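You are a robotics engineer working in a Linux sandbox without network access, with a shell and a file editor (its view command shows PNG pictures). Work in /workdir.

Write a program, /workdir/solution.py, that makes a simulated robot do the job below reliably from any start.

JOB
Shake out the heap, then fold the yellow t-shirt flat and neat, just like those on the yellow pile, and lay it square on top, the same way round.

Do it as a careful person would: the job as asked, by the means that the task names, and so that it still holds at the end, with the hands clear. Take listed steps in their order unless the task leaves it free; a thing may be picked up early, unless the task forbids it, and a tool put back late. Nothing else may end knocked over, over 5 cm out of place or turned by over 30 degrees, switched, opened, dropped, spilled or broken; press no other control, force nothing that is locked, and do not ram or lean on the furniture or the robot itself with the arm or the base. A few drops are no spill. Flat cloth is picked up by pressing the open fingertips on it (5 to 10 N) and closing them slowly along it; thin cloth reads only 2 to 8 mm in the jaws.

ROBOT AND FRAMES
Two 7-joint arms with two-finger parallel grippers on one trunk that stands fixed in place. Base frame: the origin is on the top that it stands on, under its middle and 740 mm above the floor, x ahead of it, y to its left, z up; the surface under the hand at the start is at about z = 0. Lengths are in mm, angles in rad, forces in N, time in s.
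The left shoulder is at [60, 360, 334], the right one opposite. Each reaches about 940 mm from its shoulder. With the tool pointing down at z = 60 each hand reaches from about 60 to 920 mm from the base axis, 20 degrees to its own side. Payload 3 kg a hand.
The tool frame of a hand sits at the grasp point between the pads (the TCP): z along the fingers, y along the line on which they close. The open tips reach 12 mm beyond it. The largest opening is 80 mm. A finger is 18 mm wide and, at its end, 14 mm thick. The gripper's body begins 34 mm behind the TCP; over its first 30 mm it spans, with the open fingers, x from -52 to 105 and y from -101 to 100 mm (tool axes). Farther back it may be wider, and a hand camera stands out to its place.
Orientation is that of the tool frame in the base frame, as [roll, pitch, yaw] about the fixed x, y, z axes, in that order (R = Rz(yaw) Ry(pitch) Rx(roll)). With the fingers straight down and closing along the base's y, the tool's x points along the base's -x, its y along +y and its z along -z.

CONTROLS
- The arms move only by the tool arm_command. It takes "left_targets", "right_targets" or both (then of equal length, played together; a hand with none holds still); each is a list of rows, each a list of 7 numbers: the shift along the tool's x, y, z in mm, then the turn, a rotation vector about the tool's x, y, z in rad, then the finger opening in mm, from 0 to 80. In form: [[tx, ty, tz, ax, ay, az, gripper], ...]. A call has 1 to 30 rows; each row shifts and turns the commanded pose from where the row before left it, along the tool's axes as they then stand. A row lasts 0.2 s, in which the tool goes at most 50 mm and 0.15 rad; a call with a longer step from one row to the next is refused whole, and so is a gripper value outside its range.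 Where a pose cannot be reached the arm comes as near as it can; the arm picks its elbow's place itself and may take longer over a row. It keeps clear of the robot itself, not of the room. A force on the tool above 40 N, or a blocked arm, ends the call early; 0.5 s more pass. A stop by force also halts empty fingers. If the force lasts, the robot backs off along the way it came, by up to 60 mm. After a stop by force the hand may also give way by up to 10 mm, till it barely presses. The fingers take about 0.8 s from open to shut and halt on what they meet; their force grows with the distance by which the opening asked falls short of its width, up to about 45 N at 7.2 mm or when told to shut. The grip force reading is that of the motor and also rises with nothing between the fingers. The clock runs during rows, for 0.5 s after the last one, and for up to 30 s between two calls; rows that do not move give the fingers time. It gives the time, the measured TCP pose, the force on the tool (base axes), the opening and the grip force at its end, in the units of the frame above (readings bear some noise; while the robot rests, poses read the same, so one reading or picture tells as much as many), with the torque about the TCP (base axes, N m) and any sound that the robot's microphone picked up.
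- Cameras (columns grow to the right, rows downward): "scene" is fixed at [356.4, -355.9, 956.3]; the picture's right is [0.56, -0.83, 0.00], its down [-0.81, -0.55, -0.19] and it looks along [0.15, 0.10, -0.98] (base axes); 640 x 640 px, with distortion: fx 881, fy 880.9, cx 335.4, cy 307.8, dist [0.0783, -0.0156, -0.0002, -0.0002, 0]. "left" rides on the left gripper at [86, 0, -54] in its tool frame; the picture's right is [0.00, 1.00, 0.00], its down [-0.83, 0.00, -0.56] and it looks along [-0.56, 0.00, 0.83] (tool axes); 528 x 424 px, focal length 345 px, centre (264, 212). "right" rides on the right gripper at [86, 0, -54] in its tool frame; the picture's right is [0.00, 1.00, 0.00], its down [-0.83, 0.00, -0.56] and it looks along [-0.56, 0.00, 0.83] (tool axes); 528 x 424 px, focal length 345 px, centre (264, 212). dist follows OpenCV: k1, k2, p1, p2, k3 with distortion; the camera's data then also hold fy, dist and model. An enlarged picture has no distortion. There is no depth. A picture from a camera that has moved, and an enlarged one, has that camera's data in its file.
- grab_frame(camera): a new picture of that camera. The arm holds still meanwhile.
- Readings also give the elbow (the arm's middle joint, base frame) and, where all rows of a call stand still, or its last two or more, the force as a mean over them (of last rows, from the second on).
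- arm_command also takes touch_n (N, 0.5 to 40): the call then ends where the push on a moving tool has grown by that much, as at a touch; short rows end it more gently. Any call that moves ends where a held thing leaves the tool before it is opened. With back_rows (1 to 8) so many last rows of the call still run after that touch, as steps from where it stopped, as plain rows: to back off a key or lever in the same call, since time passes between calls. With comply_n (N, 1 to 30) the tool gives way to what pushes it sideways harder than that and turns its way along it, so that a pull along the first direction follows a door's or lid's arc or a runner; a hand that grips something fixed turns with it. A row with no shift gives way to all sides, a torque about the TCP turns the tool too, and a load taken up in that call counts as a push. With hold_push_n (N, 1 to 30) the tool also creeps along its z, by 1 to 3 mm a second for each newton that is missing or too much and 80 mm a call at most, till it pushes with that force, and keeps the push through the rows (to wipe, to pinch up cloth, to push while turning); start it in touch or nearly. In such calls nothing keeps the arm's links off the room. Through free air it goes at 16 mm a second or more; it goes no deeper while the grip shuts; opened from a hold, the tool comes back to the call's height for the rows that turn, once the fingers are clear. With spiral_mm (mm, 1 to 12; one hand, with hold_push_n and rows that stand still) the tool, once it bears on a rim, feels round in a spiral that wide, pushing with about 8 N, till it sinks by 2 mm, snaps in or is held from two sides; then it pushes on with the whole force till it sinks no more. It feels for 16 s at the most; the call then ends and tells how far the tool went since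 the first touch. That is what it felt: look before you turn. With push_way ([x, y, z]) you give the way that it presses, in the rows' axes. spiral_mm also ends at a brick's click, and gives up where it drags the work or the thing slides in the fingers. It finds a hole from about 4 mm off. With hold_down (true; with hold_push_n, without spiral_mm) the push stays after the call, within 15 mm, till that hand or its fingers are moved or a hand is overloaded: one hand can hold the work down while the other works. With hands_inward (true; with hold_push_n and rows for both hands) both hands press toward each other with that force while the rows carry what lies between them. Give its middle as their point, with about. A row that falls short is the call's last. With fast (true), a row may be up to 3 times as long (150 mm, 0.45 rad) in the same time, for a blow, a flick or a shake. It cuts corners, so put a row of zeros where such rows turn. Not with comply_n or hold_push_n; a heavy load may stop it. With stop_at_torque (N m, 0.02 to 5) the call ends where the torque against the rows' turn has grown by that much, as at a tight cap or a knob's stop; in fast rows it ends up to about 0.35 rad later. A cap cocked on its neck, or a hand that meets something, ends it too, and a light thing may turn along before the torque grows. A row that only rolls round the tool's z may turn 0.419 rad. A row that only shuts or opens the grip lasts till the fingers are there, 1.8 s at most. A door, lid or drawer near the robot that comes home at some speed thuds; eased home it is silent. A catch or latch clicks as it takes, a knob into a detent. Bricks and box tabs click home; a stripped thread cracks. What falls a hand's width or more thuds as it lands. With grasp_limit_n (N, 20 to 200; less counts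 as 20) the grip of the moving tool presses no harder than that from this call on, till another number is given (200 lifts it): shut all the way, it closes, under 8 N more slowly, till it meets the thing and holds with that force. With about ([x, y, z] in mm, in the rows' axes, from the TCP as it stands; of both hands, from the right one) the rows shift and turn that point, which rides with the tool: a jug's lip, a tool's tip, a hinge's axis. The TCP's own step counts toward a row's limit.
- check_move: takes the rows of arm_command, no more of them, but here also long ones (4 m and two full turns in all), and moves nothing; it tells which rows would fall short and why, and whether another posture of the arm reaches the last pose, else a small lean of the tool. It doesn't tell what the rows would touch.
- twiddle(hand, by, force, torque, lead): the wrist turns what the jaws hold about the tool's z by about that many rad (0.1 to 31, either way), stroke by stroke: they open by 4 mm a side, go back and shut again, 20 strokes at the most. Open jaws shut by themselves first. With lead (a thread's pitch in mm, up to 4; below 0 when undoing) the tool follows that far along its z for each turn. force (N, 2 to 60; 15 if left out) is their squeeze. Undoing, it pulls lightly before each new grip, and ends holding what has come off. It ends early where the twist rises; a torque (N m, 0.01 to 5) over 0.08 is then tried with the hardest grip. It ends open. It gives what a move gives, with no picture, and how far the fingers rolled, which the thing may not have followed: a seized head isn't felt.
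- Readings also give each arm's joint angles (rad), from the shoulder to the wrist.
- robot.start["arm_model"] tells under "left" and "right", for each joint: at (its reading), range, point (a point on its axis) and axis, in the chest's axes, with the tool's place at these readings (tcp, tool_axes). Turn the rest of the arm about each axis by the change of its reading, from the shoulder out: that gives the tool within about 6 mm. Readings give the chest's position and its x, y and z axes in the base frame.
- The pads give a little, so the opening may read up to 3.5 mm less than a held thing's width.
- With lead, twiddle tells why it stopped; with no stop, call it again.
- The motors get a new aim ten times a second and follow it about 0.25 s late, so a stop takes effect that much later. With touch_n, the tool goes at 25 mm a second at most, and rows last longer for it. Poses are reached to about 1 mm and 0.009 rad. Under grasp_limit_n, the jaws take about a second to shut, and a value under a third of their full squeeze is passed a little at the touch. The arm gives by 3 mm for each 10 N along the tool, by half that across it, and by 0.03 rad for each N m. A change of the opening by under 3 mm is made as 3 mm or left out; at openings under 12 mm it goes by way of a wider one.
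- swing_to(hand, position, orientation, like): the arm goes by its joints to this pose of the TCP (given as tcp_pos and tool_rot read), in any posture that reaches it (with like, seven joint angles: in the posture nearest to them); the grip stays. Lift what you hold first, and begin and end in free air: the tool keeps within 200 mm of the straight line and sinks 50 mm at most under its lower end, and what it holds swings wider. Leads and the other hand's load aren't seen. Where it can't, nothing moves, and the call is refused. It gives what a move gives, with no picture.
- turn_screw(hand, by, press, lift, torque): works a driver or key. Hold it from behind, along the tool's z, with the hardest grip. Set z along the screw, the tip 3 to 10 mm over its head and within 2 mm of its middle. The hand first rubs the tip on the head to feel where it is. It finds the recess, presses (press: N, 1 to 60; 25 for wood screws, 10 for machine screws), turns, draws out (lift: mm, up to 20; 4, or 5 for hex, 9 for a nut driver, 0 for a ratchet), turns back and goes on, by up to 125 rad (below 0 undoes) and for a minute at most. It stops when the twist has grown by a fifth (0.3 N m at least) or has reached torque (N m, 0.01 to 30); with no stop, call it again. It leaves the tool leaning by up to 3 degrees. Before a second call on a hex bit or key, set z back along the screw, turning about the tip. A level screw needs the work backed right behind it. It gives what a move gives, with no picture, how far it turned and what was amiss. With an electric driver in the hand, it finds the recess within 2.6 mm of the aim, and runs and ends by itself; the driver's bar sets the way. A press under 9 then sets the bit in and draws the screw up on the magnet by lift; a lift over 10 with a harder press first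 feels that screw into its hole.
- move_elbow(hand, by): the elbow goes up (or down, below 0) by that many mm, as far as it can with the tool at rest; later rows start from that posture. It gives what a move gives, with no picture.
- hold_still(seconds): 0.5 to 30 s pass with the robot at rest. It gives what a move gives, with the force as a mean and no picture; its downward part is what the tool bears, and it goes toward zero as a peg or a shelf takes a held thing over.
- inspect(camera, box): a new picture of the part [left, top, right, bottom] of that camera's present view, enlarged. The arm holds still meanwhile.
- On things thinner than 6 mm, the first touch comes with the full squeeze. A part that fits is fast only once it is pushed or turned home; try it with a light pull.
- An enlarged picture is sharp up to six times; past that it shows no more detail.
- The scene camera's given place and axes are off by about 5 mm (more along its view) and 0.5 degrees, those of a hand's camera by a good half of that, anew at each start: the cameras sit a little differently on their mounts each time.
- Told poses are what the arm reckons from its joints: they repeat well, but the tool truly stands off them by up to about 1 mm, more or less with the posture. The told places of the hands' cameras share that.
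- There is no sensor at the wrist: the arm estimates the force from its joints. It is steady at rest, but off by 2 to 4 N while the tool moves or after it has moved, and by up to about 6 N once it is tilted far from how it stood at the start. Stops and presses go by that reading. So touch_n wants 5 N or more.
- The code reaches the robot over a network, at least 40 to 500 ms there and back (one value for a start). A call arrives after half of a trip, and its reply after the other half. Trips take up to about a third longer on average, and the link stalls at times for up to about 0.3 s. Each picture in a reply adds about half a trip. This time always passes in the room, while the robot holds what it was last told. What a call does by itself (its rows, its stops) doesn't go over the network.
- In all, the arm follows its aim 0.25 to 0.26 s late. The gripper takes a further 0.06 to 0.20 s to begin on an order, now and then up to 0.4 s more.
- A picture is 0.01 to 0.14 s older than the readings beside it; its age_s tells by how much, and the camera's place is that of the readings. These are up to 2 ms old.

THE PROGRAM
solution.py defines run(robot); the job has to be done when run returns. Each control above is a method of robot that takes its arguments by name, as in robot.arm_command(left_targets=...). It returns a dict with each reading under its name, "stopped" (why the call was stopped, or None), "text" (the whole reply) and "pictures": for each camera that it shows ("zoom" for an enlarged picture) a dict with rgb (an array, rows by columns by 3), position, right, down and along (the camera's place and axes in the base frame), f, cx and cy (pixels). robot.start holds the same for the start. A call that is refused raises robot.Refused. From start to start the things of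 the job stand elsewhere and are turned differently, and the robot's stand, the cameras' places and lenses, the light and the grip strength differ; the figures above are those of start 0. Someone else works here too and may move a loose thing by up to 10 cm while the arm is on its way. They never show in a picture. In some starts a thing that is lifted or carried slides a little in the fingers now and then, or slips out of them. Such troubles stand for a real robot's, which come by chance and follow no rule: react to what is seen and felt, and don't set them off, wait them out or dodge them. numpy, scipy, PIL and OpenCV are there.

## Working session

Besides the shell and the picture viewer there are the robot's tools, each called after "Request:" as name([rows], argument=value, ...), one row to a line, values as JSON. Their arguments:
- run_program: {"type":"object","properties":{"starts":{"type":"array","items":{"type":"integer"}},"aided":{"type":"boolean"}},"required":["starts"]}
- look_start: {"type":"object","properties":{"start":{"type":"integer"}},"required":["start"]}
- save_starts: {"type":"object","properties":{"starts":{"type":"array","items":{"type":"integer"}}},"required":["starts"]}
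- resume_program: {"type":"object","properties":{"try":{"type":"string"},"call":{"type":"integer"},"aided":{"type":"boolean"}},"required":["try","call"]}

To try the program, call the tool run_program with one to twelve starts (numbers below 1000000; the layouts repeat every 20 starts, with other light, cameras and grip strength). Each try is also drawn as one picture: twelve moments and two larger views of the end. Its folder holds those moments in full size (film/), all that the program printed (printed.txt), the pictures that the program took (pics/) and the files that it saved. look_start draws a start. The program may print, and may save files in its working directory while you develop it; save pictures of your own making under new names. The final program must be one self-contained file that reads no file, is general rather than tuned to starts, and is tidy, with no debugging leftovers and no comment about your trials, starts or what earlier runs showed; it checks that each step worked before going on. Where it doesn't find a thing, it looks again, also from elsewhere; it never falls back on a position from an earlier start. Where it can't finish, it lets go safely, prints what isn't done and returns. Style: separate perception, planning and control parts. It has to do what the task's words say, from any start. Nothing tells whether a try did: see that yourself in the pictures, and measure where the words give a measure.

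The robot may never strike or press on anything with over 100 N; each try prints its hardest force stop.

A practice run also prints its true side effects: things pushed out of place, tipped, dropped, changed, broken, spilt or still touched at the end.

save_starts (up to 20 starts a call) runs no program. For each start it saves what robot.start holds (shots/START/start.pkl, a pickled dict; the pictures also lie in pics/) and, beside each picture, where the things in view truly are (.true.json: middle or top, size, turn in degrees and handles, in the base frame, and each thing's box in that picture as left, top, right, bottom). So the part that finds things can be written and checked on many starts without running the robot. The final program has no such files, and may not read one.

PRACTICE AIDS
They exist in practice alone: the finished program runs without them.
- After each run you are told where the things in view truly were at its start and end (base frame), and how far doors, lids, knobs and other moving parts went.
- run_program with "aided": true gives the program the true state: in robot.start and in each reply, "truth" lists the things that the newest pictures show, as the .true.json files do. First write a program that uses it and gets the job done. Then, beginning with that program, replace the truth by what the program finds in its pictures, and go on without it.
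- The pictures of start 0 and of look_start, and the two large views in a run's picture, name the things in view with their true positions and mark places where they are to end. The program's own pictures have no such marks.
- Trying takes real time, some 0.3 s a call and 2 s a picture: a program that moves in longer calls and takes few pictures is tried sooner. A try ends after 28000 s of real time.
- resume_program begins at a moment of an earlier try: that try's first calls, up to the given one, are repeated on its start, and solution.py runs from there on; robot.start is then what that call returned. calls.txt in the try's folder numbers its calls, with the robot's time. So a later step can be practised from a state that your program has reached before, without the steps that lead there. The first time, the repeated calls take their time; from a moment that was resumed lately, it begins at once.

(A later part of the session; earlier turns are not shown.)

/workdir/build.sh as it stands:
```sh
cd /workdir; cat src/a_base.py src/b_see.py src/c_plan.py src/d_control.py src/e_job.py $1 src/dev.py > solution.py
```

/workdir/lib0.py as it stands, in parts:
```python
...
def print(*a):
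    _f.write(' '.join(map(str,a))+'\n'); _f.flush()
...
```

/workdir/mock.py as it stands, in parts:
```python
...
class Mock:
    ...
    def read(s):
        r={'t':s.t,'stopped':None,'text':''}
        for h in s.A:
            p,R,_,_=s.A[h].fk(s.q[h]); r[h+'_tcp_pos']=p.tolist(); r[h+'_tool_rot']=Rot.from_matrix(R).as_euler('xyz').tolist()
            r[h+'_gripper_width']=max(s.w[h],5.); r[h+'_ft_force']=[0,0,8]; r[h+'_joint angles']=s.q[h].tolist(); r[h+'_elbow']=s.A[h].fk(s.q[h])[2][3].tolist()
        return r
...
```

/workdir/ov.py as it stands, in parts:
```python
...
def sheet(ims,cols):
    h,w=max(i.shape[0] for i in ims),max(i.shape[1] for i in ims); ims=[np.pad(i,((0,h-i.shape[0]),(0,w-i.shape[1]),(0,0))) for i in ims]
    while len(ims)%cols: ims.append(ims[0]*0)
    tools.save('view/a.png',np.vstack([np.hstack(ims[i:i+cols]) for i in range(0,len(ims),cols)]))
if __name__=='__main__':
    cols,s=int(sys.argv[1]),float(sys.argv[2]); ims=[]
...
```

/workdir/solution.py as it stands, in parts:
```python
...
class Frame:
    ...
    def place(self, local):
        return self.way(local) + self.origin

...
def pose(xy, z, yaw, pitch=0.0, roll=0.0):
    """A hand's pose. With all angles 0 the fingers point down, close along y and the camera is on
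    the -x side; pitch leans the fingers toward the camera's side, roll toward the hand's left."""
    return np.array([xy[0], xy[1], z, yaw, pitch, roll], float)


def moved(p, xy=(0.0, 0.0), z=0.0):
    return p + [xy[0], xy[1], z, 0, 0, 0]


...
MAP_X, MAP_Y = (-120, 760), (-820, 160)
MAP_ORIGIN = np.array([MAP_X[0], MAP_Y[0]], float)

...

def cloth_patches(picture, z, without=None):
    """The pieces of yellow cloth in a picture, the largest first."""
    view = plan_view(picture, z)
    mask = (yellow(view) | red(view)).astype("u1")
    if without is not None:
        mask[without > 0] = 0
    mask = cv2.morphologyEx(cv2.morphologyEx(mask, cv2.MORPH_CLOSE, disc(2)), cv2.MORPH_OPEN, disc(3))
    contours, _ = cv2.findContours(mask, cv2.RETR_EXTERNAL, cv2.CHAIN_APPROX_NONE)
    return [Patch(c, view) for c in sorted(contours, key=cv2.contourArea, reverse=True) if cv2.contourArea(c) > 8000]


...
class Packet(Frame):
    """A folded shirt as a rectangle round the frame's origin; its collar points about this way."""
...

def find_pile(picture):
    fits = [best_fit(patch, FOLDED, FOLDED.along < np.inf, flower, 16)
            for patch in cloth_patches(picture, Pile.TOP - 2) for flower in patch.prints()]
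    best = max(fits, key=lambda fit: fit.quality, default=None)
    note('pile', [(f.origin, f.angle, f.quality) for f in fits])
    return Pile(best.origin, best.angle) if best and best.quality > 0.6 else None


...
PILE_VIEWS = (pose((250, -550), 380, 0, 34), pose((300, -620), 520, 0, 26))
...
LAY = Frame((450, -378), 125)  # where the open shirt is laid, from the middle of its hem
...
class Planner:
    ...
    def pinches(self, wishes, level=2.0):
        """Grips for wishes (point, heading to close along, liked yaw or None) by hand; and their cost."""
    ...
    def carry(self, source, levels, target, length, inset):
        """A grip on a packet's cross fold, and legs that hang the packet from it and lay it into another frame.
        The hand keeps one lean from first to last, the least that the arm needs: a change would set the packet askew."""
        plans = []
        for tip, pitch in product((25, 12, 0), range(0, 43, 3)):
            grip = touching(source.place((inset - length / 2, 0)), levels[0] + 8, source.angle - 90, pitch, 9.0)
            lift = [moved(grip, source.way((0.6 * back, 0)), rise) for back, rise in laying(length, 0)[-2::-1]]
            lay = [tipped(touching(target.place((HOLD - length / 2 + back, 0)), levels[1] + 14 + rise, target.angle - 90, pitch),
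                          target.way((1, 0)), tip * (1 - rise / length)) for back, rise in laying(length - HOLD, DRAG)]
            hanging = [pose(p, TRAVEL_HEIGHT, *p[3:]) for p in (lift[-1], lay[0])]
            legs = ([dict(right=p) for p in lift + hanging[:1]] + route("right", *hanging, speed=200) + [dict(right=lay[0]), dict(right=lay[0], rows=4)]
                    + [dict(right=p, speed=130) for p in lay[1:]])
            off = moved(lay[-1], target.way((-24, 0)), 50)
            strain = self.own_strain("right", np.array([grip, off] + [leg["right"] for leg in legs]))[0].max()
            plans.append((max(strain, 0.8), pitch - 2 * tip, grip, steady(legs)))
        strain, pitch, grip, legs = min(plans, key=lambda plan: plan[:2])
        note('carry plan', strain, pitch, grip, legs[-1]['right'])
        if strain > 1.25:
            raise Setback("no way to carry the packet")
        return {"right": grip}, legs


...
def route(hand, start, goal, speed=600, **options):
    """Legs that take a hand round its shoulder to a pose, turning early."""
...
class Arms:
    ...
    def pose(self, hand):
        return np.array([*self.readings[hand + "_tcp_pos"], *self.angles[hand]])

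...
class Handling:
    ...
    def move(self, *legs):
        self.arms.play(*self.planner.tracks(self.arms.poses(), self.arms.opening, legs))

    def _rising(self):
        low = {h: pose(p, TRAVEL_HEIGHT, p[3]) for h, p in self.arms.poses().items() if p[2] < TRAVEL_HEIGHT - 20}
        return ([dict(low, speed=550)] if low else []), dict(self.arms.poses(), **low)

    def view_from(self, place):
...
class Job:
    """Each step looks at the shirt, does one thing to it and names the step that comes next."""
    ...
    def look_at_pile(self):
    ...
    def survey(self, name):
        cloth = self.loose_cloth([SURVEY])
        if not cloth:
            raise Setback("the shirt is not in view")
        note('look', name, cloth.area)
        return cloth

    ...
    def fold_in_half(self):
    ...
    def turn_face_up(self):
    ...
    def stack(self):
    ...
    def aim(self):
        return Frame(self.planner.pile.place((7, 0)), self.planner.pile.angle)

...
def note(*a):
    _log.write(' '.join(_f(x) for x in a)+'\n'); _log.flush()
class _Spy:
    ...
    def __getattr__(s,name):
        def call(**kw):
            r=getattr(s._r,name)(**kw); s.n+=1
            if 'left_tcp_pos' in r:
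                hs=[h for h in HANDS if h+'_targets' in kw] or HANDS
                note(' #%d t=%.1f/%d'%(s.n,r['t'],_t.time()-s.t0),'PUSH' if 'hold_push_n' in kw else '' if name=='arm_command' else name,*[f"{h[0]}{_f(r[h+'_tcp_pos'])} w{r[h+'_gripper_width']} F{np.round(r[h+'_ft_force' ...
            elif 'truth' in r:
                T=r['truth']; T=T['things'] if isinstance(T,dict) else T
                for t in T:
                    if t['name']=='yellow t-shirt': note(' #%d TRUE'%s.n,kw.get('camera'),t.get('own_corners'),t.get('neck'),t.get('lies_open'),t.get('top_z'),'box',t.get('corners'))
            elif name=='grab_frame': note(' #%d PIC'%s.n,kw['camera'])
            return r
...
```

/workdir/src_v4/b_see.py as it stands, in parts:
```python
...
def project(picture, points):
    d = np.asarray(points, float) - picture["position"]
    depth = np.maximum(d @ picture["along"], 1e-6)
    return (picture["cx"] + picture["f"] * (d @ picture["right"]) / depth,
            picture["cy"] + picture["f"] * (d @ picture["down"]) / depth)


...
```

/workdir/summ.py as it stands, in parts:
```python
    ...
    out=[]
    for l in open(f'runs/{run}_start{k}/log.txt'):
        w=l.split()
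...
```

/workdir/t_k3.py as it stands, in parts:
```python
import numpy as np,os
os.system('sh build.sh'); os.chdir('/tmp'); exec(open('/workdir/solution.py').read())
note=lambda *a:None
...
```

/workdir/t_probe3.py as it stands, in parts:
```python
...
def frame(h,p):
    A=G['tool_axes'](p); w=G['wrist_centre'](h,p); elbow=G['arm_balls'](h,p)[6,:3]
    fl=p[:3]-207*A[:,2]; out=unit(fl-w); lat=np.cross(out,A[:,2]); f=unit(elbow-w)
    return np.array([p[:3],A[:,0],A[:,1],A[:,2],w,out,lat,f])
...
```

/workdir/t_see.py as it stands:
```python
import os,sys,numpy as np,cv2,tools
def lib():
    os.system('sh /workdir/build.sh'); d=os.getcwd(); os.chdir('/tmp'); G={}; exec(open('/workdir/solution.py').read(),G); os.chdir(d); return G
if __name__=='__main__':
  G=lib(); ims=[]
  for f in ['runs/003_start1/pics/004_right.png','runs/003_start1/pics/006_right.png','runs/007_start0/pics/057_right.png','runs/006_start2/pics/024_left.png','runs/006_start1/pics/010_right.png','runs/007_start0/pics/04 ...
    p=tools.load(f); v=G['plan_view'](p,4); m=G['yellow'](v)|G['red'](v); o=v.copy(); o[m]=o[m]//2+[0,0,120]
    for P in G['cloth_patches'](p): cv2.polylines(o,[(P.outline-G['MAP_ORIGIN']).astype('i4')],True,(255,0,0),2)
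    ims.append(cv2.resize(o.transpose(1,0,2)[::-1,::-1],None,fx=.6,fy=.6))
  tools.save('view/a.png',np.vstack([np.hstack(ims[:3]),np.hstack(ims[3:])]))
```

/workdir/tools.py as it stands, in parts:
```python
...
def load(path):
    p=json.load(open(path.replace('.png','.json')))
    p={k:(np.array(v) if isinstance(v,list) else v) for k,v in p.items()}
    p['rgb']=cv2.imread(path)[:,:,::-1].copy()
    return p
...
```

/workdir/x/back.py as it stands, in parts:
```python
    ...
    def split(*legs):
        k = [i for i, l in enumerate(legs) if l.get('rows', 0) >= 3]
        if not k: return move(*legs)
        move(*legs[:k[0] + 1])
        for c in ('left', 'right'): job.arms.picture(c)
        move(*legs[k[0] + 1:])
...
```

View /workdir/view/a.png

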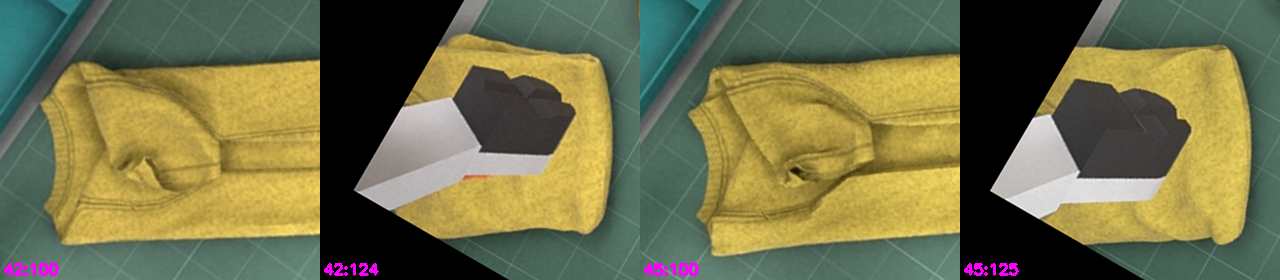

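View /workdir/runs/023_start42/film.png

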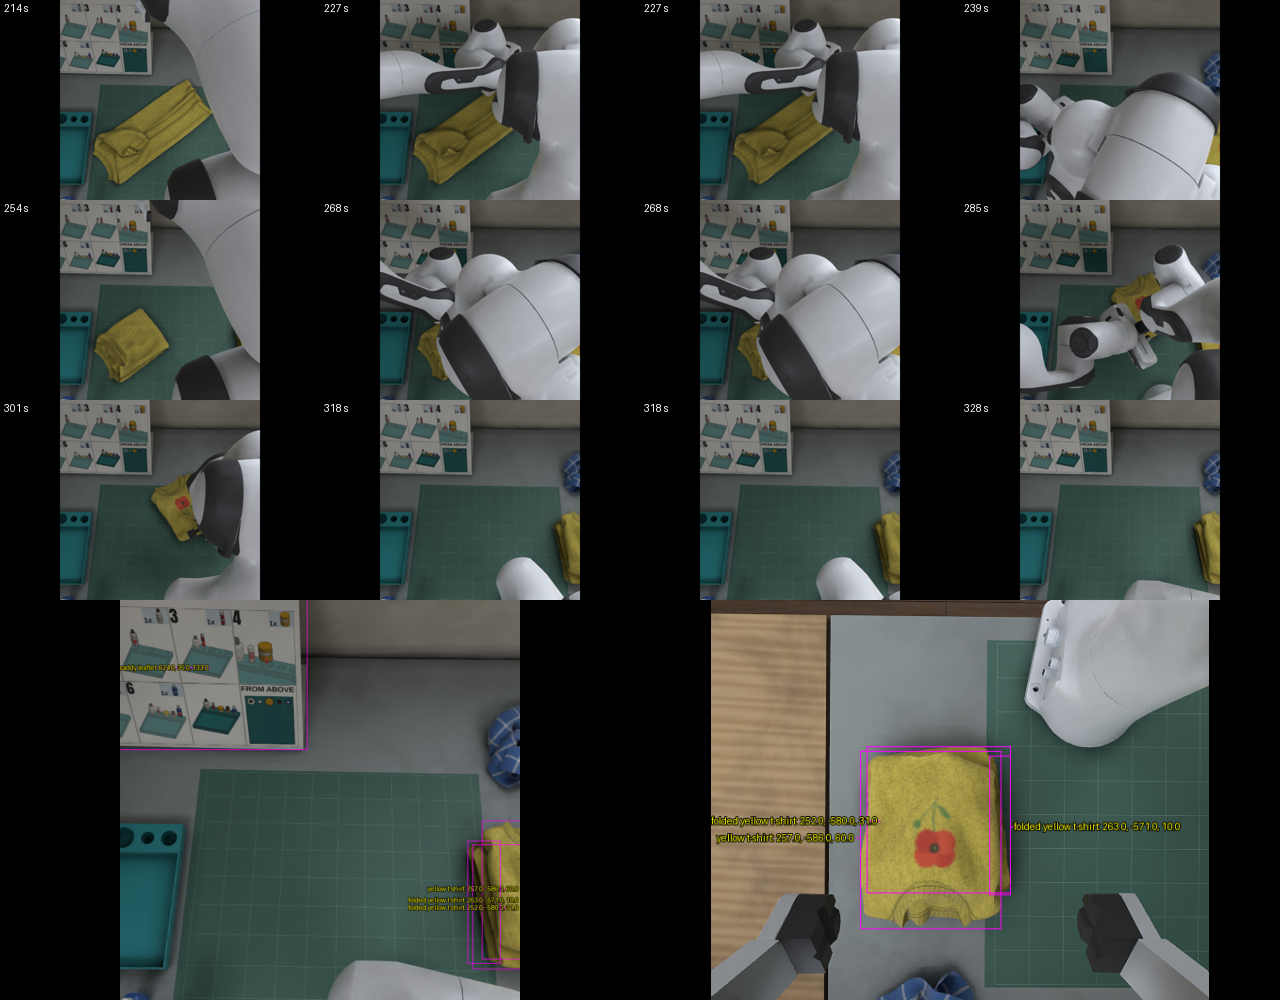

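```bash
cd /workdir && cat mont.py; A=runs/023_start42/pics; B=runs/024_start45/pics; python3 mont.py 4 440x353 $A/111_right.png $A/118_left.png $A/126_right.png $A/134_right.png $B/112_right.png $B/119_left.png $B/127_right.png $B/135_right.png
cat > pv.py <<'EOF'
"""pv.py cols scale z file...: plan views round the pile"""
import sys,numpy as np,cv2,tools,json,glob,re
from ov import sheet
def pile(d):
    for l in open(d+'/log.txt'):
        if l.startswith('pile [[['): m=re.findall(r'\[\[(-?[\d.]+) (-?[\d.]+)\] (-?[\d.]+) ([\d.]+)\]',l)
    return [float(x) for x in max(m,key=lambda q:float(q[3]))[:3]]
def draw(f,s,z):
    x,y,a=pile(f.split('/pics')[0]); a=np.radians(a); R=np.array([[np.cos(a),-np.sin(a)],[np.sin(a),np.cos(a)]])
    c,al=np.meshgrid(np.arange(140,-140,-s),np.arange(165,-150,-s)); xy=np.dstack([al,c])@R.T+[x,y]
    p=tools.load(f); u,v,_=tools.project(p,np.dstack([xy,np.full(c.shape,z)])); im=cv2.remap(p['rgb'],u.astype('f4'),v.astype('f4'),cv2.INTER_CUBIC)
    im=np.clip(im*(225./np.percentile(im[...,0],97)),0,255).astype('u1')
    q=np.array([(-108.5,-94.5),(120.5,-94.5),(120.5,94.5),(-108.5,94.5)])
    cv2.polylines(im,[np.column_stack([(140-q[:,1])/s,(165-q[:,0])/s]).round().astype('i4')],True,(0,0,255),1)
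    t=f.split('/'); cv2.putText(im,t[1].split('start')[-1]+':'+t[-1][:3],(3,im.shape[0]-6),0,0.5,(255,0,255),2); return im
if __name__=='__main__': sheet([draw(f,float(sys.argv[2]),float(sys.argv[3]) ) for f in sys.argv[4:]],int(sys.argv[1]))
EOF
cp view/a.png view/b.png; python3 pv.py 3 0.6 58 $A/096_right.png $A/142_right.png $B/143_right.png
```

```text
import sys,glob,cv2,numpy as np,os
def tile(files,cols,size,out,gain=1.25):
    ims=[]
    for f in files:
        im=cv2.imread(f); h,w=im.shape[:2]; k=min(size[0]/w,size[1]/h)
        im=cv2.resize(im,(int(w*k),int(h*k)),interpolation=cv2.INTER_AREA if k<1 else cv2.INTER_CUBIC)
        t=np.zeros((size[1],size[0],3),'u1'); t[:im.shape[0],:im.shape[1]]=np.clip(im*gain,0,255)
        p=f.split('/'); cv2.putText(t,(p[1].split('start')[-1] if len(p)>2 else '')+':'+p[-1][:-4],(3,15),0,0.5,(255,0,255),1 if size[0]<300 else 2)
        ims.append(t)
    while len(ims)%cols: ims.append(np.zeros_like(ims[0]))
    cv2.imwrite(out,np.vstack([np.hstack(ims[i:i+cols]) for i in range(0,len(ims),cols)]))
if __name__=='__main__':
    cols=int(sys.argv[1]); s=[int(x) for x in sys.argv[2].split('x')]; s=s*2 if len(s)==1 else s
    files=[f for f in sys.argv[3:] if '/000_' not in f]
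    tile(files,cols,s,'view/a.png'); print(len(files))
8
```

View /workdir/view/b.png

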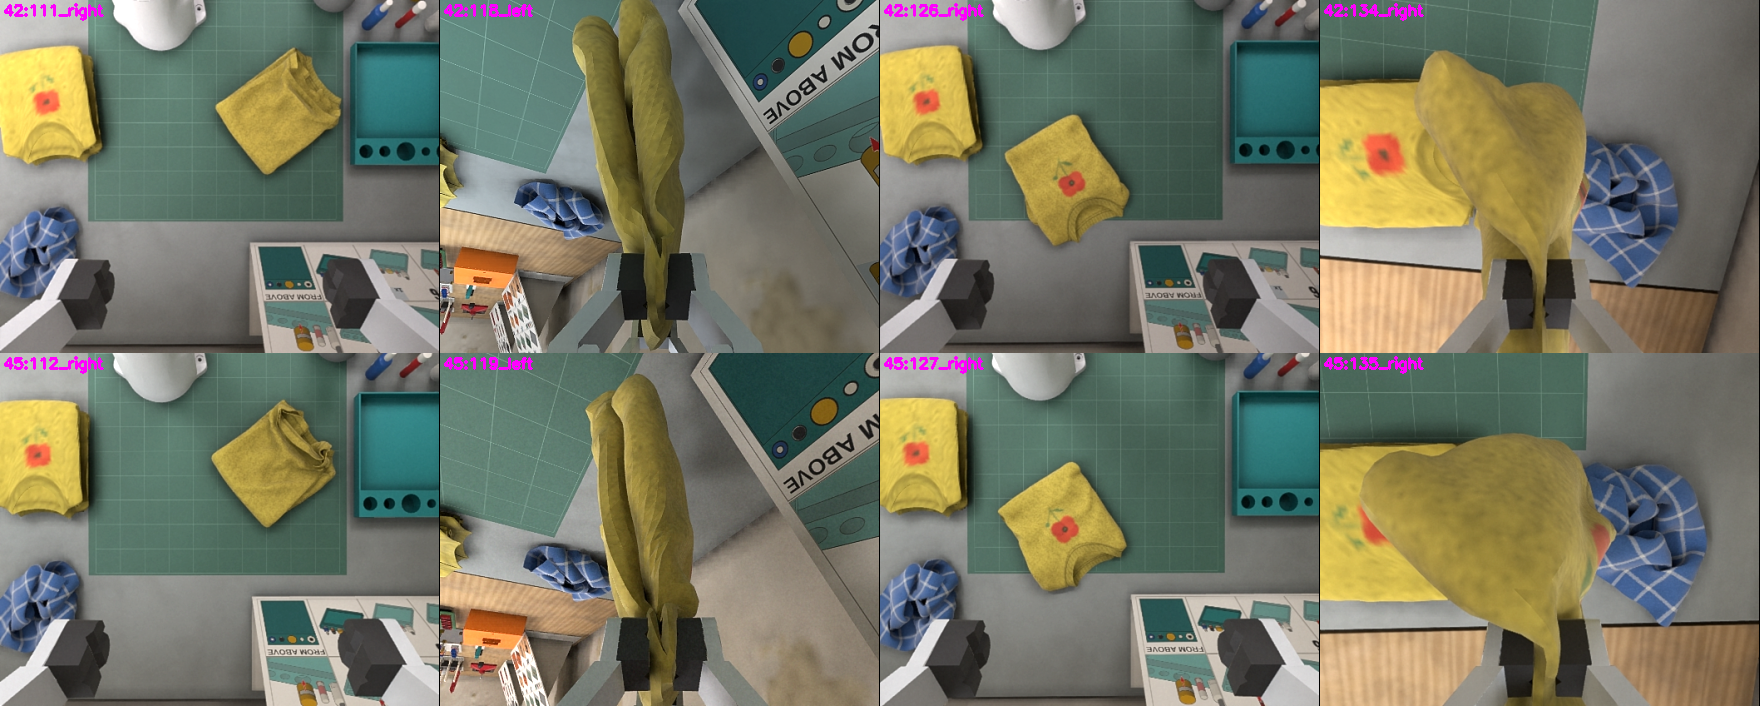

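View /workdir/view/a.png

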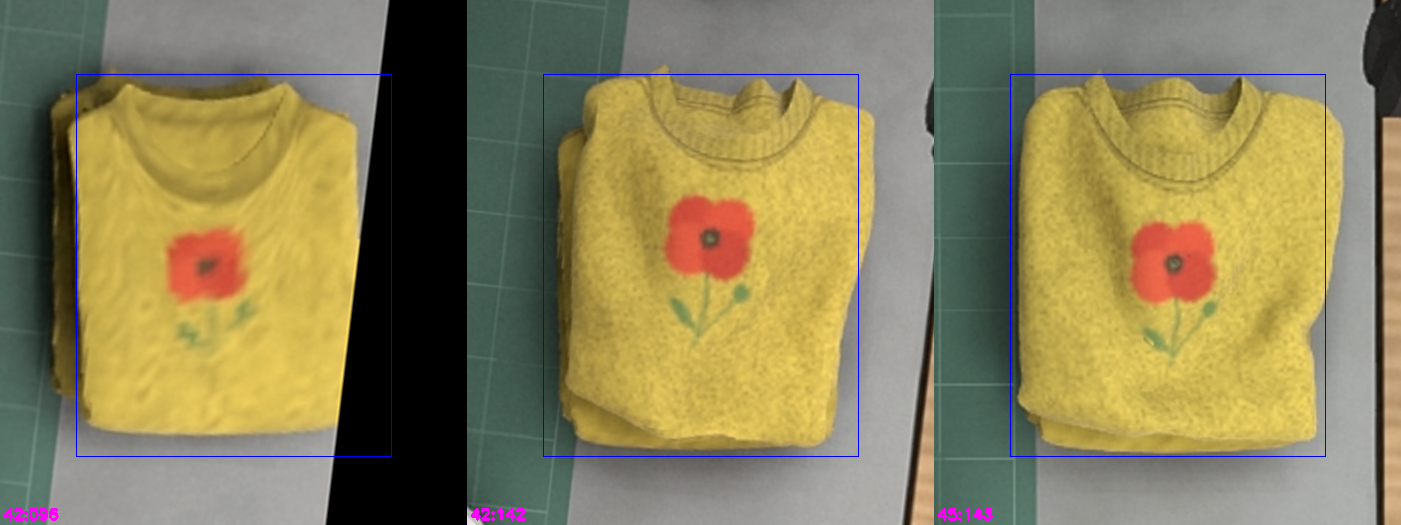

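```bash
cd /workdir && cat > hm.py <<'EOF'
"""height map by plane sweep: hm(files, centre, angle, zs)"""
import sys,numpy as np,cv2,tools
from ov import sheet
from pv import pile
def hm(fs,c,a,zs,s=1.0):
    a=np.radians(a); R=np.array([[np.cos(a),-np.sin(a)],[np.sin(a),np.cos(a)]])
    ac,al=np.meshgrid(np.arange(130,-130,-s),np.arange(150,-140,-s)); xy=np.dstack([al,ac])@R.T+c
    P=[tools.load(f) for f in fs]; G=[np.log(p['rgb'][...,:2].astype('f4').sum(2)+10) for p in P]; sc=[]
    B=lambda x,k:cv2.GaussianBlur(x,(0,0),k)
    for z in zs:
        W=[]
        for p,g in zip(P,G):
            u,v,_=tools.project(p,np.dstack([xy,np.full(ac.shape,z)])); w=cv2.remap(g,u.astype('f4'),v.astype('f4'),cv2.INTER_CUBIC); w=B(w,0.8)-B(w,3.5); W.append(w/np.sqrt(B(w*w,4)+1e-5))
        sc.append(sum(B(W[i]*W[j],5) for i in range(len(W)) for j in range(i)))
    sc=np.array(sc); H=cv2.medianBlur(zs[sc.argmax(0)].astype('f4'),5)
    u,v,_=tools.project(P[0],np.dstack([xy,H])); im=cv2.remap(P[0]['rgb'],u.astype('f4'),v.astype('f4'),cv2.INTER_CUBIC)
    im=np.clip(im*(225./np.percentile(im[...,0],97)),0,255).astype('u1')
    col=cv2.applyColorMap(np.clip((H-zs[0])*255/(zs[-1]-zs[0]),0,255).astype('u1'),cv2.COLORMAP_TURBO)[...,::-1].copy()
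    col=cv2.resize(col,None,fx=1.5,fy=1.5)
    for i in range(25,H.shape[0]-20,30):
        for j in range(25,H.shape[1]-20,30): cv2.putText(col,'%d'%H[i,j],(int(j*1.5)-8,int(i*1.5)+4),0,0.4,(0,0,0),1)
    return [cv2.resize(im,None,fx=1.5,fy=1.5),col]
if __name__=='__main__':
    ims=[]
    for a in sys.argv[1:]:
        d,ks=a.split(':'); d='runs/'+d; x,y,h=pile(d); ims+=hm([f'{d}/pics/{k}_right.png' for k in ks.split(',')],(x,y),h,np.arange(30,95,1.))
    sheet(ims,4)
EOF
python3 hm.py 023_start42:142,140 024_start45:143,141 023_start42:098,096
```

```text
(no output)
```

View /workdir/view/a.png

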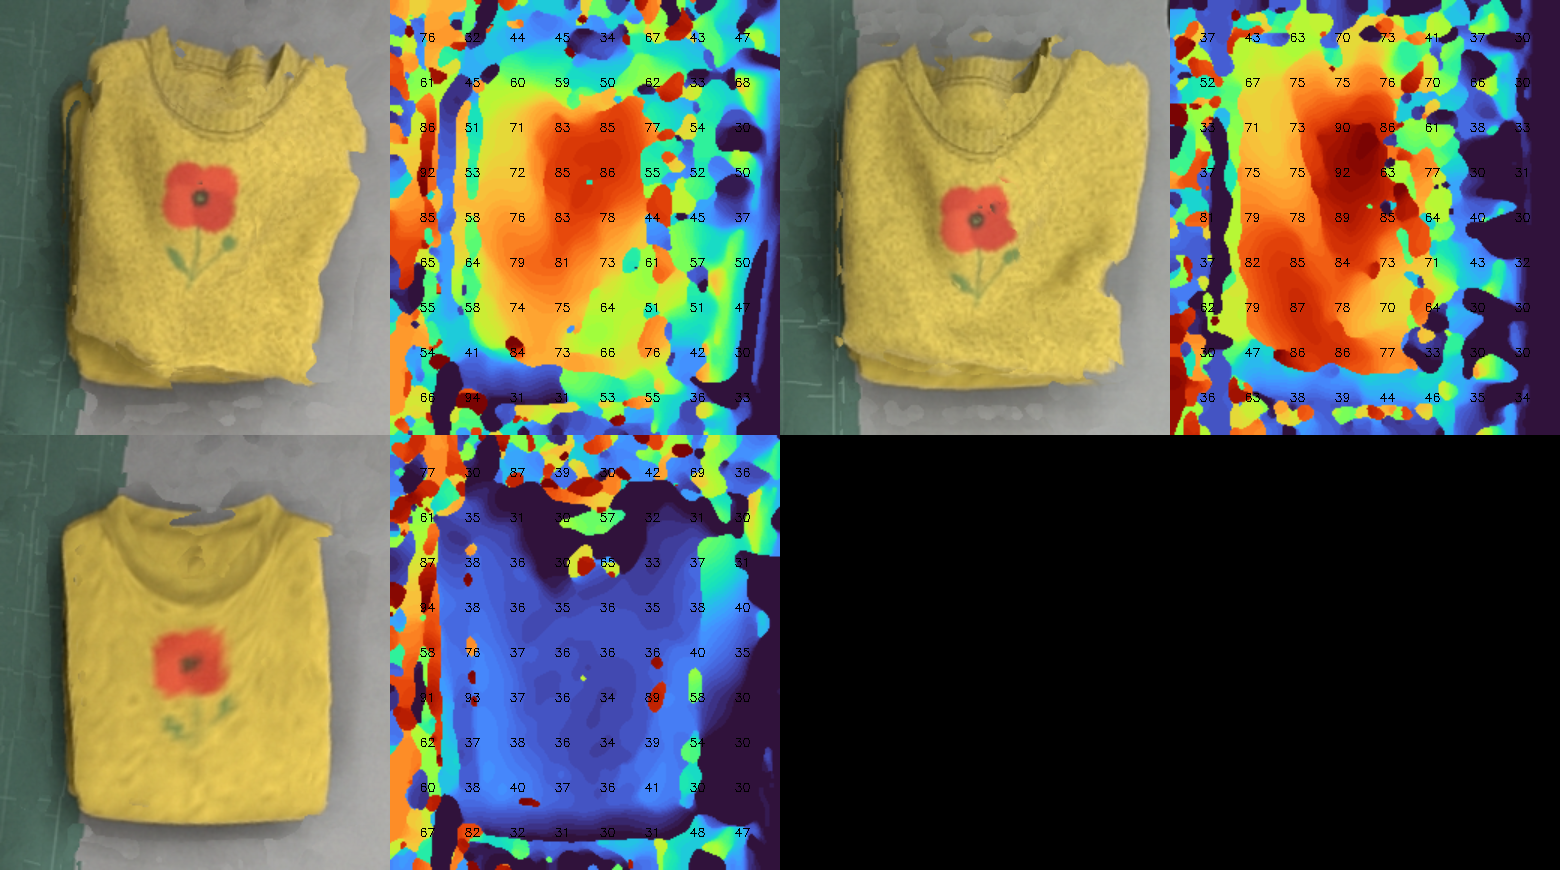

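```bash
cd /workdir && cat > x/pat.py <<'EOF'

def run(robot):
    job = Job(robot); H=job.hands
    job.look_at_pile(); pile=job.planner.pile
    def stereo(name,a,b):
        H.view_from(a); H.view_from(b); note('stereo',name)
    def pats(frame,spots,level,opening,spread=None):
        legs=[]
        for k,s in enumerate(spots):
            g=job.planner.pinches({'right':(frame.place(s),frame.angle,frame.angle-90)},level)[0]['right']
            if not k:
                l,now=H._rising(); legs+=l+route('right',now['right'],moved(g,z=200),open=opening)
            legs+=[dict(right=moved(g,z=50),speed=400,exact=True,open=opening),dict(right=g,speed=120,steady=True),dict(right=g,rows=2,steady=True)]
            if spread: legs+=[dict(right=g,rows=3,steady=True,open=spread)]
            legs+=[dict(right=moved(g,z=50),speed=200,steady=True)]
        H.move(*legs)
    S1,S2=pose((400,-170),330,0,34),pose((400,-60),330,0,34)
    stereo('strip',S1,S2)
    strip=Packet(job.survey('strip'),LAY.angle)
    pats(strip,[(85,25),(85,45)],7,0)
    stereo('strip patted',S1,S2)
    job.fold_in_half()
    job.turn_face_up()
    stereo('turned',pose((480,-250),330,0,34),pose((480,-360),330,0,34))
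    job.stack()
    V1,V2=PILE_VIEWS[0],moved(PILE_VIEWS[0],(90,0))
    stereo('stacked',V1,V2)
    pats(job.aim(),[(0,0),(0,-45),(0,45)],50,80)
    stereo('patted',V1,V2)
    pats(job.aim(),[(-70,0),(0,0),(45,0),(45,-30)],50,0)
    stereo('patted more',V1,V2)
EOF
cat > t_x.py <<'EOF'
import numpy as np,cv2,mock,os,sys,time
os.system('sh build.sh '+sys.argv[1]); os.chdir('/tmp')
G={}; exec(open('/workdir/solution.py').read(),G)
def patch(poly,fl=None):
    m=np.zeros((980,880),'u1'); cv2.fillPoly(m,[(np.array(poly)-G['MAP_ORIGIN']).astype('i4')],1)
    c=cv2.findContours(m,cv2.RETR_EXTERNAL,cv2.CHAIN_APPROX_NONE)[0][0]; P=G['Patch'](c,np.zeros((980,880,3),'u1')); P.prints=lambda least=0:[fl] if fl else []; return P
F=G['Frame']; T=G['TURNED']; R=np.array([(-1,-1),(1,-1),(1,1),(-1,1)])/2
P=G['Pile']((247,-580),7); P.hides=lambda *a:None; G['find_pile']=lambda p:P; S=F((309,-192),127); w=174
s=dict(S=patch(S.place(R*(430,w))),P=patch(S.place(R*(220,w+5)+[105,0])),T=patch(T.place(R*(228,190)+[113,0]),T),X=patch(P.place(R*(228,190)+[7,0]),P),N=None)
it=iter(sys.argv[2]); G['cloth_patches']=lambda *a,**k:[x for x in [s[next(it)]] if x]
G['note']=lambda *a:print(' '.join(G['_f'](x) for x in a)) if a[0] in('SETBACK','carry plan','grips','stereo') or (a[0]=='  plan' and max(a[3])>0.9) else None
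M=mock.Mock(verbose=False); M.start['left_tcp_pos']=M.start['left_tcp_pos']; G['_run'](M); print(M.t)
EOF
python3 t_x.py x/pat.py SSPT | grep -v SWING
```

```text
stereo strip
stereo strip patted
grips {left:[490 -304 16.78 -131 -22 0.00] right:[370 -396 16.48 37 18.00 0.00]}
  plan 15 strain [0.00 0.59 0.53 0.94 0.00 1.14 0.58] at 8 lean [0.00 0.00]
grips {left:[366 -139 23 -143 -22 -6.00] right:[246 -229 23 37 22 6.00]}
stereo turned
carry plan 0.80 -29 [336 -347 23 -60 21 9.00] [166 -593 71 -74 18.95 27]
grips {right:[336 -347 23 -60 21 9.00]}
stereo stacked
stereo patted
stereo patted more
105.6
```

Request:
resume_program(try="020_start42", call=69, aided=true)

```text
start 42: the program ran to its end; ended at 261 s after 19 calls; force stops 0; side effects: poppy tee is still touched; picture: runs/025_start42/film.png
truly, at the start (base frame, mm): yellow t-shirt middle [311.0, -352.0, 32.0], its own corners (two of the hem, then the upper outer ends) [[315.0, -431.0, 1.0], [306.0, -359.0, 1.0], [409.0, -303.0, 1.0], [234.0, -407.0, 1.0]], the middle of its top edge [333.0, -268.0, 5.0], 20% lying open; caddy leaflet middle [624.0, 35.0, 133.0], turned -90.0 degrees; checked cloth middle [545.0, -605.0, 18.0], its own corners [[558.0, -573.0, 1.0], [453.0, -569.0, 37.0], [486.0, -541.0, 25.0], [600.0, -737.0, 6.0]], 30% lying open; folded yellow t-shirt middle [252.0, -580.0, 31.0], turned -83.0 degrees; folded yellow t-shirt middle [263.0, -571.0, 10.0], turned -86.0 degrees
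truly, at the end (base frame, mm): yellow t-shirt middle [264.0, -118.0, 17.0], its own corners (two of the hem, then the upper outer ends) [[240.0, -36.0, 71.0], [225.0, -93.0, 84.0], [283.0, -69.0, 10.0], [235.0, -115.0, 18.0]], the middle of its top edge [195.0, -27.0, 2.0], 26% lying open; teal caddy middle [245.0, 135.0, 13.0], turned -90.0 degrees; oil dropper middle [75.0, 70.0, 39.0], turned -90.0 degrees; caddy leaflet middle [624.0, 35.0, 133.0], turned -90.0 degrees
EXC Setback('the left hand fell short')
```

```bash
cd /workdir; grep -v "^  plan" runs/025*/log.txt | cut -c1-200; ls runs/025*/pics/*.png
```

```text
14:01:41
 #1 t=216.2/2  r[249 -550 379] w80.0 F[1, 2, 2] q3=-0.3 e[-60 -359 638] 
 #2 TRUE right [[467 -344 17.00] [424 -354 12.00] [279 -62 12.00] [234 -104 21]] [190 -23 2.00] 0.50 37 box [[125 -82 15.00] [378 -406 9.00] [507 -313 13.00] [224 19.00 2.00]]
pile [[[247 -580] 6.69 0.95]]
 #3 t=219.8/7  r[401 -170 330] w80.0 F[0, 2, 0] q3=0.2 e[97 -337 658] 
 #4 TRUE right [[467 -344 17.00] [424 -354 12.00] [279 -62 12.00] [234 -104 21]] [190 -23 2.00] 0.50 37 box [[125 -82 15.00] [378 -406 9.00] [507 -313 13.00] [224 19.00 2.00]]
 #5 t=221.4/9  r[400 -60 331] w80.0 F[0, 1, 1] q3=0.3 e[137 -312 648] 
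 #6 TRUE right [[467 -344 17.00] [424 -354 12.00] [279 -62 12.00] [234 -104 21]] [190 -23 2.00] 0.50 37 box [[125 -82 15.00] [378 -406 9.00] [507 -313 13.00] [224 19.00 2.00]]
stereo strip
 #7 t=223.1/12  r[431 -241 500] w80.0 F[-1, 0, 3] q3=0.1 e[98 -348 658] 
 #8 TRUE right [[467 -344 17.00] [424 -354 12.00] [279 -62 12.00] [234 -104 21]] [190 -23 2.00] 0.50 37 box [[125 -82 15.00] [378 -406 9.00] [507 -313 13.00] [224 19.00 2.00]]
look strip 73360
packet [308 -192] 127 size 429 174 out 7.40 full 0.98
 #9 t=230.8/69  r[223 -147 72] w0.0 F[0, 0, 2] q3=0.5 e[123 -293 647] 
 #10 t=233.5/73  r[401 -171 329] w79.7 F[0, 0, 2] q3=0.2 e[97 -336 658] 
 #11 TRUE right [[466 -344 17.00] [424 -354 12.00] [279 -62 12.00] [232 -107 21]] [190 -23 2.00] 0.50 37 box [[125 -82 15.00] [378 -406 9.00] [507 -313 13.00] [224 19.00 2.00]]
 #12 t=235.2/76  r[400 -59 331] w79.7 F[2, -1, 0] q3=0.3 e[137 -312 648] 
 #13 TRUE right [[466 -344 17.00] [424 -354 12.00] [279 -62 12.00] [232 -107 21]] [190 -23 2.00] 0.50 37 box [[125 -82 15.00] [378 -406 9.00] [507 -313 13.00] [224 19.00 2.00]]
stereo strip patted
 #14 t=236.9/78  r[430 -241 499] w79.7 F[0, 1, 1] q3=0.1 e[97 -347 658] 
 #15 TRUE right [[466 -344 17.00] [424 -354 12.00] [279 -62 12.00] [232 -107 21]] [190 -23 2.00] 0.50 37 box [[125 -82 15.00] [378 -406 9.00] [507 -313 13.00] [224 19.00 2.00]]
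look strip 73376
packet [308 -192] 127 size 429 174 out 8.36 full 0.98
half fold {left:345 right:335}
grips {left:[488 -309 16.78 -131 -22 0.00] right:[377 -387 16.48 37 18.00 0.00]}
 #16 t=246.7/104  l[490 -306 21] w34.1 F[0, 0, 0] q3=0.2 e[269 110 360] r[376 -384 21] w33.5 F[-1, 0, 3] q3=-0.1 e[224 -359 616] 
 #17 t=248.4/127 PUSH l[490 -308 18.60] w34.1 F[0, 0, 6] q3=0.2 e[269 110 357] r[375 -384 18.70] w33.5 F[0, -1, 5] q3=-0.1 e[227 -358 615] 
 #18 t=254.8/200 PUSH l[489 -309 18.70] w5.3 F[-2, 1, 7] q3=0.2 e[268 109 355] r[375 -385 18.20] w5.9 F[0, -1, 7] q3=-0.1 e[227 -358 615] 
 #19 t=260.8/296  l[282 -33 60] w3.5 F[-1, 0, 1] q3=0.7 e[229 266 597] r[184 -121 78] w3.6 F[0, 1, 3] q3=1.5 e[222 -402 614]  right hand out of reach, approached as far as the arm can: row 13 (row 13:
EXC ^^^^^
  File "solution.py", line 1120, in run
    job.fold_in_half()
    ~~~~~~~~~~~~~~~~^^
  File "solution.py", line 1047, in fold_in_half
    self.hands.move(*halving_path(grips, strip, travels))
    ~~~~~~~~~~~~~~~^^^^^^^^^^^^^^^^^^^^^^^^^^^^^^^^^^^^^^
  File "solution.py", line 823, in move
    self.arms.play(*self.planner.tracks(self.arms.poses(), self.arms.opening, legs))
    ~~~~~~~~~~~~~~^^^^^^^^^^^^^^^^^^^^^^^^^^^^^^^^^^^^^^^^^^^^^^^^^^^^^^^^^^^^^^^^^^
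  File "solution.py", line 760, in play
    raise Setback("the %s hand fell short" % h)
<run_path>.Setback: the left hand fell short

runs/025_start42/pics/096_right.png
runs/025_start42/pics/098_right.png
runs/025_start42/pics/100_right.png
runs/025_start42/pics/102_right.png
runs/025_start42/pics/104_right.png
runs/025_start42/pics/108_right.png
runs/025_start42/pics/110_right.png
runs/025_start42/pics/112_right.png
```

```bash
cd /workdir && grep -n "plan" runs/025*/log.txt | tail -3; grep "#19" runs/025*/log.txt; tail -3 runs/025*/calls.txt | cut -c1-1500; cat kin.py; python3 - <<'EOF'
import pickle
s=pickle.load(open('/workdir/shots/0/start.pkl','rb')); print([j['range'] for j in s['arm_model']['right']['joints']] if 'joints' in s['arm_model']['right'] else s['arm_model']['right'])
EOF
```

```text
34:  plan 18 strain [0.00 0.75 0.18 0.30 0.00 0.00 0.67] at 17 lean [9.79 7.78]
38:  plan 15 strain [0.00 0.67 0.08 0.91 0.00 1.30 0.67] at 8 lean [0.00 0.00]
48:    self.arms.play(*self.planner.tracks(self.arms.poses(), self.arms.opening, legs))
 #19 t=260.8/296  l[282 -33 60] w3.5 F[-1, 0, 1] q3=0.7 e[229 266 597] r[184 -121 78] w3.6 F[0, 1, 3] q3=1.5 e[222 -402 614]  right hand out of reach, approached as far as the arm can: row 13 (row 13: the arm would meet the robot's body; short by 17.0 mm and 0.0 rad)
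86 248.4 s arm_command
87 254.8 s arm_command
88 260.8 s arm_command
import pickle,numpy as np
from scipy.spatial.transform import Rotation as Rot
from lib0 import tool,Rz,Ry,Rx,DOWN
S=pickle.load(open('/workdir/shots/0/start.pkl','rb'))
def rod(a,t):
    K=np.array([[0,-a[2],a[1]],[a[2],0,-a[0]],[-a[1],a[0],0]])
    return np.eye(3)+np.sin(t)*K+(1-np.cos(t))*K@K
class Arm:
    def __init__(s,h):
        m=S['arm_model'][h]; s.q0=np.array(m['at']); s.lim=np.array(m['range'])
        s.pt=np.array(m['point'])+[0,0,333.8]; s.ax=np.array(m['axis']); s.ax/=np.linalg.norm(s.ax,axis=1)[:,None]
        s.tcp=np.array(m['tcp'])+[0,0,333.8]; s.R=np.array(m['tool_axes']).T
    def fk(s,q):
        R=np.eye(3);t=np.zeros(3);P=[];A=[]
        for i in range(7):
            P.append(R@s.pt[i]+t);A.append(R@s.ax[i])
            r=rod(s.ax[i],q[i]-s.q0[i]); t=t+R@(s.pt[i]-r@s.pt[i]); R=R@r
        return R@s.tcp+t,R@s.R,np.array(P),np.array(A)
    def ik(s,p,R,q,it=40,rest=None):
        q=np.array(q,float)
        for k in range(it):
            pc,Rc,P,A=s.fk(q)
            e=np.r_[(p-pc)/300,Rot.from_matrix(R@Rc.T).as_rotvec()]
            if np.linalg.norm(e)<1e-3 and k>2: break
            J=np.vstack([np.cross(A,pc-P).T/300,A.T])
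            Ji=J.T@np.linalg.inv(J@J.T+1e-3*np.eye(6))
            mid=s.lim.mean(1);half=(s.lim[:,1]-s.lim[:,0])/2
            g=-0.3*((q-mid)/half)**9; g[2]-=0.03*q[2]
            dq=Ji@e+(np.eye(7)-Ji@J)@g*(k<it-10)
            dq*=min(1,0.3/np.abs(dq).max())
            q=np.clip(q+dq,s.lim[:,0],s.lim[:,1])
        return q,np.linalg.norm(e[:3])*300,np.linalg.norm(e[3:])
    def path(s,q,W,verbose=True):
        for p,R in W:
            p=np.array(p,float);p0,R0,_,_=s.fk(q);rv=Rot.from_matrix(R0.T@R).as_rotvec()
            n=int(max(np.linalg.norm(p-p0)/45,np.linalg.norm(rv)/.14))+1;worst=0;mm=9
            for i in range(1,n+1):
                q,ep,er=s.ik(p0+(p-p0)*i/n,R0@Rot.from_rotvec(rv*i/n).as_matrix(),q,20); worst=max(worst,ep,er*300)
                mm=min(mm,np.minimum(q-s.lim[:,0],s.lim[:,1]-q).min())
            if verbose: print(p,'err %.0f margin %.2f'%(worst,mm),q.round(2),'elbow',s.fk(q)[2][3].round(),'wrist',s.fk(q)[2][4].round())
        return q
L=Arm('left');Rr=Arm('right')
if __name__=='__main__':
    print(L.fk([0.934, -0.972, -0.593, 2.618, 0.145, 1.051, -1.143])[0], '[379.9, 200.2, 449.5]')
    print(Rr.fk([-0.834, -1.115, 1.21, 3.03, 1.157, 1.161, -0.719])[0],'[324.7, -349.4, 167.6]')
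    L.path(L.q0,[([420,-50,400],tool(-45)),([315,-345,200],tool(-60)),([315,-345,10],tool(-60)),([340,-200,620],tool(-60,-20)),([340,-200,720],tool(-60,-70))])
    Rr.path(Rr.q0,[([400,-600,400],tool(0)),([400,-450,400],tool(90,-60)),([350,-200,380],tool(90,-90)),([350,-200,720],tool(60,-70)),([350,-200,150],tool(70,-70))])
{'at': [-0.61872, -0.41836, 0.03316, 2.66913, 0.01763, 0.89064, -0.60109], 'range': [[-2.86234, 2.86234], [-1.72788, 1.72788], [-2.86234, 2.86234], [0.10472, 3.03687], [-2.86234, 2.86234], [-0.57596, 3.12414], [-3.64774, 2.07694]], 'point': [[60.0, -360.0, 0.0], [60.0, -360.0, 0.0], [-44.6, -285.5, 288.8], [18.4, -327.0, 322.3], [308.5, -523.5, 144.9], [308.5, -523.5, 144.9], [381.2, -573.2, 37.9]], 'axis': [[0.0, 0.0, 1.0], [0.5801, 0.8146, 0.0], [-0.3309, 0.2356, 0.9138], [0.5551, 0.8317, -0.0134], [0.6419, -0.4386, -0.629], [0.5644, 0.8255, 0.0003], [0.0002, 0.0003, -1.0]], 'slides': [False, False, False, False, False, False, False], 'tcp': [381.2, -573.2, -62.1], 'tool_axes': [[-1.0, -0.0014, -0.0002], [-0.0014, 1.0, 0.0003], [0.0002, 0.0003, -1.0]]}
```

```bash
cd /workdir && python3 - <<'EOF'
from hm import *
d='runs/025_start42/pics/'
ims=[]
for a,b in (('100','102'),('108','110')): ims+=hm([d+a+'_right.png',d+b+'_right.png'],(255,-120),127,np.arange(-4,45,1.))
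sheet(ims,4)
EOF
```

```text
(no output)
```

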